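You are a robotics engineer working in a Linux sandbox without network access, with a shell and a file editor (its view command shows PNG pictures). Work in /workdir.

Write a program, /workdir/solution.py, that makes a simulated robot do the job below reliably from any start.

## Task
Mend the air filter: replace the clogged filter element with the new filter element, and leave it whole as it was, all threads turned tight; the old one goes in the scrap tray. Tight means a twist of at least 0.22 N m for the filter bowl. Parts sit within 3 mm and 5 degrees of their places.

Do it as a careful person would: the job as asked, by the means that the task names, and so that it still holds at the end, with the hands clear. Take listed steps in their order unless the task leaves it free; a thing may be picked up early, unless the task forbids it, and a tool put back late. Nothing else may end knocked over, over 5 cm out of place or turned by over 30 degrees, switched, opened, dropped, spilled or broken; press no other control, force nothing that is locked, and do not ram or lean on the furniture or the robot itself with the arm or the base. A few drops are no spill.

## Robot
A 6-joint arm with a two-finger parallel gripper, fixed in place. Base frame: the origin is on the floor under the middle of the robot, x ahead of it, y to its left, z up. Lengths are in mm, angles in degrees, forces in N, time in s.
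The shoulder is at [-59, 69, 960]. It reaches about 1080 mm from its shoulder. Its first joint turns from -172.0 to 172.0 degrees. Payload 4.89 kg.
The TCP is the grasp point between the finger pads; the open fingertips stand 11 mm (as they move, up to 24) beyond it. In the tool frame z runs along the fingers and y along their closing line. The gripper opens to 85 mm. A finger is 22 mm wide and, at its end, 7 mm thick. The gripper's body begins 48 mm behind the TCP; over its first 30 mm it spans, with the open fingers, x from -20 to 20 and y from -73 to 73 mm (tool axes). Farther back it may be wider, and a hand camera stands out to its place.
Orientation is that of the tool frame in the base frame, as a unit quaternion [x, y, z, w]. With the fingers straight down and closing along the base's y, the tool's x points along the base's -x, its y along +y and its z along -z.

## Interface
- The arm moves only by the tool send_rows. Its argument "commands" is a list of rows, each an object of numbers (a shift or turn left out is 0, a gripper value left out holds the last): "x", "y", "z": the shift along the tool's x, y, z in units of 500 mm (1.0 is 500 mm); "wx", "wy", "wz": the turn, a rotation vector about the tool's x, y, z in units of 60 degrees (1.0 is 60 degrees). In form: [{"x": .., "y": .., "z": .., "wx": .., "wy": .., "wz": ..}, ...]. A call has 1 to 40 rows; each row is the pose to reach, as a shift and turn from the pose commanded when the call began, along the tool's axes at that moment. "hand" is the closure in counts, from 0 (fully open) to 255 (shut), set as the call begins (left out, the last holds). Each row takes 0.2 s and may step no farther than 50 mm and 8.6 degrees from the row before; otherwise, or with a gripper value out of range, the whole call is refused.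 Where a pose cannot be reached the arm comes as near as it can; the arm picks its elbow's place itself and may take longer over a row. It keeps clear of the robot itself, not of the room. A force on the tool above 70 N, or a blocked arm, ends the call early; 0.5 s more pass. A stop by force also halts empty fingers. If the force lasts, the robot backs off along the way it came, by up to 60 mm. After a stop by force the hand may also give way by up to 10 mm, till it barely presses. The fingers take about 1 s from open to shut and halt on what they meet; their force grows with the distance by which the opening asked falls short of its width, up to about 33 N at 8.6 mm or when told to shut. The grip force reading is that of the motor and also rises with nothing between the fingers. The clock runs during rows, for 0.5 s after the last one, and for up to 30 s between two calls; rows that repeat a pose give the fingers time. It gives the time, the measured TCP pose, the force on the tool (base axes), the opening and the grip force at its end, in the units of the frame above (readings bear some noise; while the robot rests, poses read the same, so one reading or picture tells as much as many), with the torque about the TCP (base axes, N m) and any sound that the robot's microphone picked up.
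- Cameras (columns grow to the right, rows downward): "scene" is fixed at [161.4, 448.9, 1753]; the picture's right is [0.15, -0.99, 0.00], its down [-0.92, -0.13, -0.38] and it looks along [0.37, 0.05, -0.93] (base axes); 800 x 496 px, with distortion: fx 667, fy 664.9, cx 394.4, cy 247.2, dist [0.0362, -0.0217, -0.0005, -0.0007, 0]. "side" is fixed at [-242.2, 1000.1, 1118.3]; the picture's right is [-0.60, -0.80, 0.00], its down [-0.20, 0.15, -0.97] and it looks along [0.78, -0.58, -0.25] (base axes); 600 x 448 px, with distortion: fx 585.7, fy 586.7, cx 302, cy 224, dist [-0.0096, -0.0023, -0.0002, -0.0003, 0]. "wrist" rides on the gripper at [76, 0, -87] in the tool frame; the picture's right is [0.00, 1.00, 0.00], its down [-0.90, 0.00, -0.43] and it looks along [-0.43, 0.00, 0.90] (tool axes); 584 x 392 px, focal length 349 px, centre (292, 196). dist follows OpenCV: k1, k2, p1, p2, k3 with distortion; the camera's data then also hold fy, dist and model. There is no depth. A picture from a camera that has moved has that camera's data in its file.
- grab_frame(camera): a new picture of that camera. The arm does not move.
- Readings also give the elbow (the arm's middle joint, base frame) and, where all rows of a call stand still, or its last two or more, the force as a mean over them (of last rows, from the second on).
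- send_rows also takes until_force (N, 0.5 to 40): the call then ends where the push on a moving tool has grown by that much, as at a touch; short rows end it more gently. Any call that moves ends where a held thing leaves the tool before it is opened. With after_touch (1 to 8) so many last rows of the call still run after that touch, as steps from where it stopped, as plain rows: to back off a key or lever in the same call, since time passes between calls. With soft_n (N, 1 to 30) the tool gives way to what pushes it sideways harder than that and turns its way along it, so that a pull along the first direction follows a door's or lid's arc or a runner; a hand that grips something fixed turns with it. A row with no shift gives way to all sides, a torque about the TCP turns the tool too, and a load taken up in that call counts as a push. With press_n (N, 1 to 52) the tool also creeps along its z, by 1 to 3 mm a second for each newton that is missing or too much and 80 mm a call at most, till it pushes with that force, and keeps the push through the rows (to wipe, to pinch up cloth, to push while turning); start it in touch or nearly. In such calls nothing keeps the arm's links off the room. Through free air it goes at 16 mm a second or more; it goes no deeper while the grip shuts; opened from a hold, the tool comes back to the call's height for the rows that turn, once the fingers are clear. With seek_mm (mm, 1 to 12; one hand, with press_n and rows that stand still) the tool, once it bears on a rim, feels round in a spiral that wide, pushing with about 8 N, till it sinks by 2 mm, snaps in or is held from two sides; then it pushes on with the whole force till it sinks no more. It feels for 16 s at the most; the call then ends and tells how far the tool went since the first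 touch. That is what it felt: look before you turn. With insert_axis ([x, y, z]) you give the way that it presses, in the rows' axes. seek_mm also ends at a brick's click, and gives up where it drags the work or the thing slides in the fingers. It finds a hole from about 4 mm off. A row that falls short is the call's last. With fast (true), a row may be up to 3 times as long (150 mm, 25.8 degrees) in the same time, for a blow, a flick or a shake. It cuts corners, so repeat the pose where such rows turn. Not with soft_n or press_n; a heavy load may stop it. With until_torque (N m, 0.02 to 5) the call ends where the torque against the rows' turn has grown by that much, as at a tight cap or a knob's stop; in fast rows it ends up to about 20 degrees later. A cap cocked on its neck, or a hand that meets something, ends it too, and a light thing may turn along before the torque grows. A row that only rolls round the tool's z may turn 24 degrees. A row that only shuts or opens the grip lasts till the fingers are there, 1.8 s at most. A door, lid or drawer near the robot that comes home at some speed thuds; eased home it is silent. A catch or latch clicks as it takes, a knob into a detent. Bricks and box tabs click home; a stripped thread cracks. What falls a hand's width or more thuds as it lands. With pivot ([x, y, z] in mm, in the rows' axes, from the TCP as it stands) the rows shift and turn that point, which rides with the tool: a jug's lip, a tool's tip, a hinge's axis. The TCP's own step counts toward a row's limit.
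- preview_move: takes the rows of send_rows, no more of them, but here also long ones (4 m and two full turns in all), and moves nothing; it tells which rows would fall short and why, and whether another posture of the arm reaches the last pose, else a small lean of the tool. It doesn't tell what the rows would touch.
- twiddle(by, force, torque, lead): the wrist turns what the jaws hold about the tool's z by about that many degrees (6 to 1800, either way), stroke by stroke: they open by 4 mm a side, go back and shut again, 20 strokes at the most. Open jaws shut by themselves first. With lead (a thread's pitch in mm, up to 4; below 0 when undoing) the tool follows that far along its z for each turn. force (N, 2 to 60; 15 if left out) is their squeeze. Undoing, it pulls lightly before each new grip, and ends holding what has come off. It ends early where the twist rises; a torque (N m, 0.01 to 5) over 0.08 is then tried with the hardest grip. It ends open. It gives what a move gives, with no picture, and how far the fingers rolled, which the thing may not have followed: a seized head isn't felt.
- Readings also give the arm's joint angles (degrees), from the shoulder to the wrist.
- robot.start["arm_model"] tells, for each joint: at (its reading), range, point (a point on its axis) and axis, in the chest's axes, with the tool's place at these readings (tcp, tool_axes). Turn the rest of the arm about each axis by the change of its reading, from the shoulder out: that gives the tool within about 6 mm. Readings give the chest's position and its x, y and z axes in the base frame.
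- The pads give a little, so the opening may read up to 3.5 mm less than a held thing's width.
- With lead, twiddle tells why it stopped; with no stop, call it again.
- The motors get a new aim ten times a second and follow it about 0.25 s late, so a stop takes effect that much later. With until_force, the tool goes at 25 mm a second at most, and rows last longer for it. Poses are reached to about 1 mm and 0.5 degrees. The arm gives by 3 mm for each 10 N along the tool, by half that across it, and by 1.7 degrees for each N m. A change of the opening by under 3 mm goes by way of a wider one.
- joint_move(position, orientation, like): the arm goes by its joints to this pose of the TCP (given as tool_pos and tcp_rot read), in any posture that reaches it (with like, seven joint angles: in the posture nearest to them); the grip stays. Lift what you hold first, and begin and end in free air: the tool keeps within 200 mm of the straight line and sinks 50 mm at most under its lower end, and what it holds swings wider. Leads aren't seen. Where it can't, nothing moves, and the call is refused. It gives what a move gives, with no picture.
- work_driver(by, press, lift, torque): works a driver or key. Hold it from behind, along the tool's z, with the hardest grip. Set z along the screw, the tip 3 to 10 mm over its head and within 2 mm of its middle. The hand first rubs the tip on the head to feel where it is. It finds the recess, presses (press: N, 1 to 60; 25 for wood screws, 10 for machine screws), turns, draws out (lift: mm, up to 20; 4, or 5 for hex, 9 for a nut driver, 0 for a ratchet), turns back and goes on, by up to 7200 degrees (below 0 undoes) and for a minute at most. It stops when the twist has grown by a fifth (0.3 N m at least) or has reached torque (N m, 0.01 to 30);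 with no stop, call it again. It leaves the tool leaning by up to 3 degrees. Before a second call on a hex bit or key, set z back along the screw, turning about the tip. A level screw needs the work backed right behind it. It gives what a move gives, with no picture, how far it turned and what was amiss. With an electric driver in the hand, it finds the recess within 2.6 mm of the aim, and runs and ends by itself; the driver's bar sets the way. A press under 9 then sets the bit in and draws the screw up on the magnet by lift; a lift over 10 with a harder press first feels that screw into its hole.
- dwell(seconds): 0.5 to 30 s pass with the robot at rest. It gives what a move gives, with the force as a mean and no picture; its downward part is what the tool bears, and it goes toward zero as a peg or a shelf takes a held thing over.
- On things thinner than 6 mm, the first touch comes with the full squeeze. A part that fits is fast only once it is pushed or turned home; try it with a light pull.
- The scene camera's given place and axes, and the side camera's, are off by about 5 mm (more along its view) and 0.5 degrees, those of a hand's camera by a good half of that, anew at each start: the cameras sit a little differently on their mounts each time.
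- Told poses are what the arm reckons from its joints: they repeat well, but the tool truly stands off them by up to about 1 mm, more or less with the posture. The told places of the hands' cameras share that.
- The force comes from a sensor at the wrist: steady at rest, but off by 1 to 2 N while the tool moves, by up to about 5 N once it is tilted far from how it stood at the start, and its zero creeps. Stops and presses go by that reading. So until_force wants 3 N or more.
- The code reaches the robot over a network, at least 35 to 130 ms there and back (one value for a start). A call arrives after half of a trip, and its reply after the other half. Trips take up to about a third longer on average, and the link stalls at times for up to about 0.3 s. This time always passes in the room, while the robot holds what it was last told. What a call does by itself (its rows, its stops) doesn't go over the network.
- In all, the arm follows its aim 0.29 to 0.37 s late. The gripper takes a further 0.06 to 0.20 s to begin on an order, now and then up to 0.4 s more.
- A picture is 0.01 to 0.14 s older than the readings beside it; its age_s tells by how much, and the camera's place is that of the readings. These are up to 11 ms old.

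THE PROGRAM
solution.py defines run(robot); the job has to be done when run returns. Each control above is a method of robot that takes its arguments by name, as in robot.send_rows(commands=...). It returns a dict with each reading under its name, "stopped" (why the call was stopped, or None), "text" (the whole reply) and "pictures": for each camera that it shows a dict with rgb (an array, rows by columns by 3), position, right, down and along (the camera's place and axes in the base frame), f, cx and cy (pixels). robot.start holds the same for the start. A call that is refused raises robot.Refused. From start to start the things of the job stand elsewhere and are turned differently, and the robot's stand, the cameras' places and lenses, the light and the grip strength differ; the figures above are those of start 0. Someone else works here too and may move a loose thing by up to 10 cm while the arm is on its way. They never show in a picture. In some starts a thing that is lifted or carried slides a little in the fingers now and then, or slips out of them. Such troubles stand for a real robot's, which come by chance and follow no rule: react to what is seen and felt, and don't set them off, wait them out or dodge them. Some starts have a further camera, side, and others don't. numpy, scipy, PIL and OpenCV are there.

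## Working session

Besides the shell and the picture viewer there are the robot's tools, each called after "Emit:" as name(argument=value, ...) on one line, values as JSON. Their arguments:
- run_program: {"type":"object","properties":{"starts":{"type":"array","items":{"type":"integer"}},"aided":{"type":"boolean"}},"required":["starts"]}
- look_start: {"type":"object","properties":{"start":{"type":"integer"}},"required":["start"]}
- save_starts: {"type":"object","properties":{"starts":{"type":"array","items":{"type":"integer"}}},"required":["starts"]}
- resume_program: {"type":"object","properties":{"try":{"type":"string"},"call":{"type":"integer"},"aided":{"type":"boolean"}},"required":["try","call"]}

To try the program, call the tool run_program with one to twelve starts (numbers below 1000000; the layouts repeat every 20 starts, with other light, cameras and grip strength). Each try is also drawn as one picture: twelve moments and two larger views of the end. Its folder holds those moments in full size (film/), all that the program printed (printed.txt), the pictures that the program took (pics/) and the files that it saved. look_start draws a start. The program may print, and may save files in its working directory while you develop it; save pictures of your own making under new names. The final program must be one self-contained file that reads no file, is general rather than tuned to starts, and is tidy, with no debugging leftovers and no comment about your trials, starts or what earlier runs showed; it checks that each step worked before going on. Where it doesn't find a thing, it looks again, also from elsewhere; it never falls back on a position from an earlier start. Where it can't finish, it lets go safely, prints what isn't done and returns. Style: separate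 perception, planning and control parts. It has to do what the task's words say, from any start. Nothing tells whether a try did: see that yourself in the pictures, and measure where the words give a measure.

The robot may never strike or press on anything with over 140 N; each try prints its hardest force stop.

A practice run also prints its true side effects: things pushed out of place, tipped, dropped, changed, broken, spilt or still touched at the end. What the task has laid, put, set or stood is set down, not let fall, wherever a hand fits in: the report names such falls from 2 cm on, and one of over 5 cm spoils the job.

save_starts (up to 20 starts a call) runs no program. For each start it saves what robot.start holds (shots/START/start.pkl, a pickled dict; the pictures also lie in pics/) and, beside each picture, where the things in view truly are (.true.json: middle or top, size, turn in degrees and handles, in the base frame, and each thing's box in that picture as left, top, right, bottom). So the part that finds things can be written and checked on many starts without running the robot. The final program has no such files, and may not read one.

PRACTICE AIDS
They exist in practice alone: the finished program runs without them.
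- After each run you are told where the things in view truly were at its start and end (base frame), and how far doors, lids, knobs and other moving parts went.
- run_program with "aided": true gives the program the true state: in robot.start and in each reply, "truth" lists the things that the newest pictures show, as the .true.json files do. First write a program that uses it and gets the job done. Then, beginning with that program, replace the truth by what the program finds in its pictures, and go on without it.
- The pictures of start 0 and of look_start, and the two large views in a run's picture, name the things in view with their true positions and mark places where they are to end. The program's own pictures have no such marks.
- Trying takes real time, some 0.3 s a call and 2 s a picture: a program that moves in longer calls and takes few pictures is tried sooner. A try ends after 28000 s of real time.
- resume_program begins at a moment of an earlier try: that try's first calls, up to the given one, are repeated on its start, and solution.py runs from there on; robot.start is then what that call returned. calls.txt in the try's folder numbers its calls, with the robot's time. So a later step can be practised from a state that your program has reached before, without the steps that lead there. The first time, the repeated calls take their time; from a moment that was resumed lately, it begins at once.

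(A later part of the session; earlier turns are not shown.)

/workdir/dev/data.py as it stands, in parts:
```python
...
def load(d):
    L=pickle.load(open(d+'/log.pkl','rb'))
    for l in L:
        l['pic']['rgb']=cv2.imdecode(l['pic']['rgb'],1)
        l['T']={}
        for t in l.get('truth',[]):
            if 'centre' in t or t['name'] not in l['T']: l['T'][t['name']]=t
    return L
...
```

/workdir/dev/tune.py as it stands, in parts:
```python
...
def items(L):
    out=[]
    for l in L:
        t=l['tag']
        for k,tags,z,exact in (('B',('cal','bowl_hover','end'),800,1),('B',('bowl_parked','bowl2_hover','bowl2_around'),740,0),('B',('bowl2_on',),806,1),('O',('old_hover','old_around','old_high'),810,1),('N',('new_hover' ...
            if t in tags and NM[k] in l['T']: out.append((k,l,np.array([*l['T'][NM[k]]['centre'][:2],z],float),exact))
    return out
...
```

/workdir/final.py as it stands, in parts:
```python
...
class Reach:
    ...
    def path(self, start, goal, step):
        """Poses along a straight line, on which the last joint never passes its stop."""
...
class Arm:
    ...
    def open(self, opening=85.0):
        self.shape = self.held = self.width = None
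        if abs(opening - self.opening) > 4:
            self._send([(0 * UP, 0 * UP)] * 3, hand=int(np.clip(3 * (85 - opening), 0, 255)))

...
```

View /tmp/last_check.png

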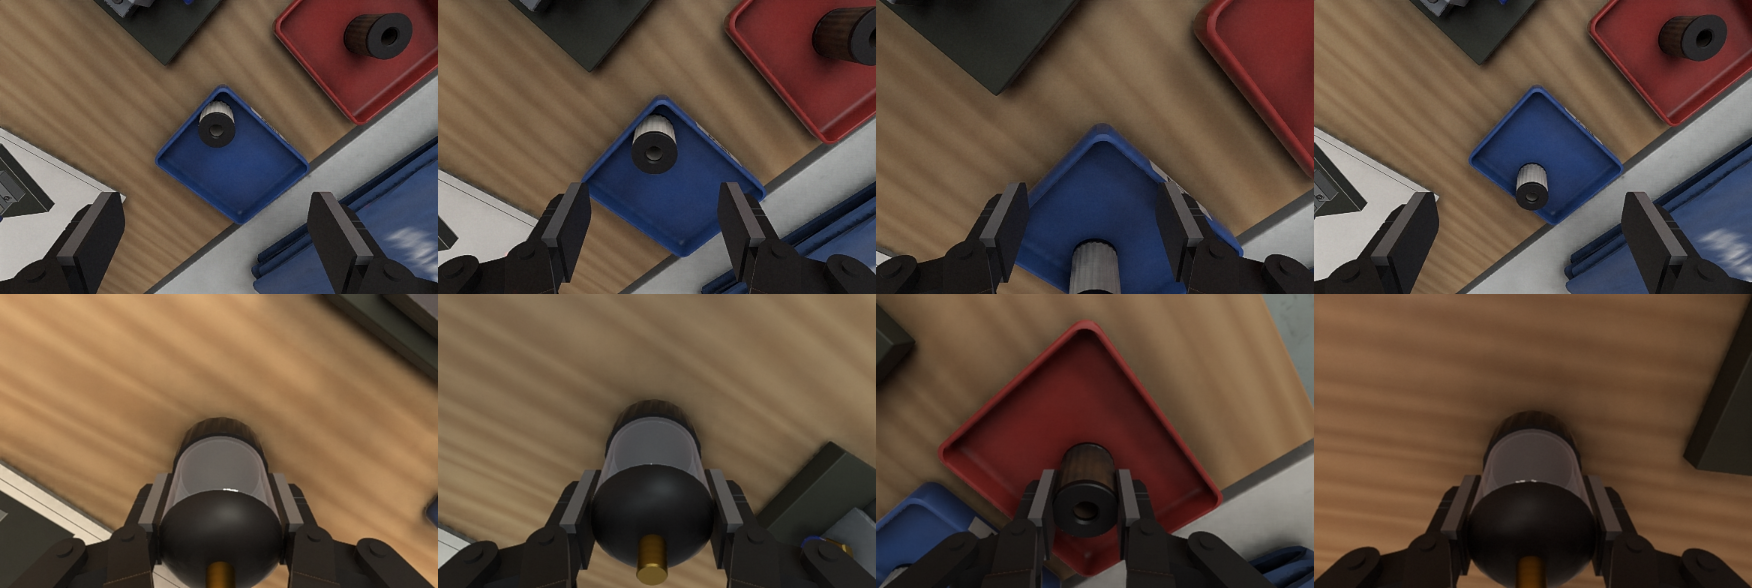

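```bash
cd /workdir && python3 - <<'EOF'
import json,glob,numpy as np,cv2,os
im=lambda f: cv2.resize(cv2.imread(f.replace('.json','.png')),(438,294))
# the camera's height at the bowl's set-down: the second picture after the long unscrewing gap
out=[]
for d in sorted(glob.glob('runs/02[245]_start*')):
    fs=sorted(glob.glob(d+'/pics/*wrist.json')); n=[int(os.path.basename(f)[:3]) for f in fs]
    k=next(i for i in range(1,len(n)) if n[i]-n[i-1]>35)
    z=[round(json.load(open(f))['position'][2]) for f in fs[k:k+2]]
    out.append((d.split('start')[1],z[1]))
    if d.endswith('start100'): cv2.imwrite('/tmp/s100.png',np.hstack([im(f) for f in fs[k-1:k+3]]))
print(out)
from collections import Counter
c=Counter()
for d in sorted(glob.glob('runs/0*')):
    t=d+'/trace.txt'
    if os.path.exists(t) and 'DROPPED' in open(t).read():
        c[(d[5:8],'is mended' in open(d+'/printed.txt').read())]+=1
print(sorted(c.items()), sum(c.values()), sum(v for k,v in c.items() if k[1]))
EOF
```

```text
[('100', 909), ('121', 882), ('142', 882), ('163', 882), ('184', 883), ('205', 881), ('226', 882), ('247', 888), ('268', 882), ('289', 892), ('310', 882), ('331', 884), ('1014', 883), ('2016', 882), ('3003', 882), ('352', 882), ('373', 882), ('394', 883), ('4009', 883), ('415', 882), ('436', 882), ('457', 882), ('478', 882), ('499', 883), ('105231', 884), ('216872', 886), ('327494', 883), ('438116', 883), ('50120', 883), ('549757', 882), ('61745', 883), ('660378', 884), ('72386', 882), ('771999', 883), ('83907', 884), ('94568', 882)]
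[(('013', True), 4), (('014', False), 3), (('014', True), 3), (('015', False), 1), (('015', True), 7), (('017', False), 3), (('017', True), 4), (('018', True), 4), (('019', False), 1), (('019', True), 2), (('020', False), 1), (('020', True), 2), (('021', True), 3)] 38 29
```

View /tmp/s100.png

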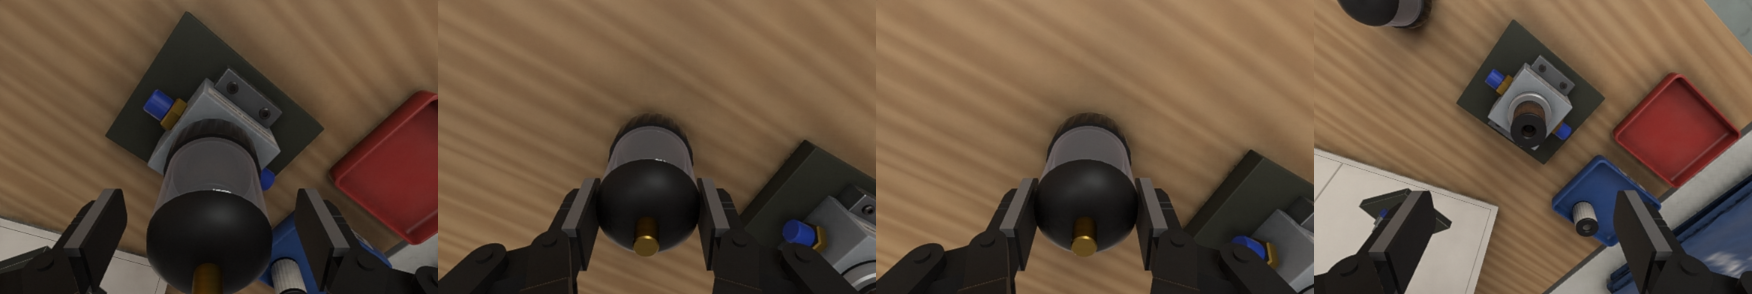

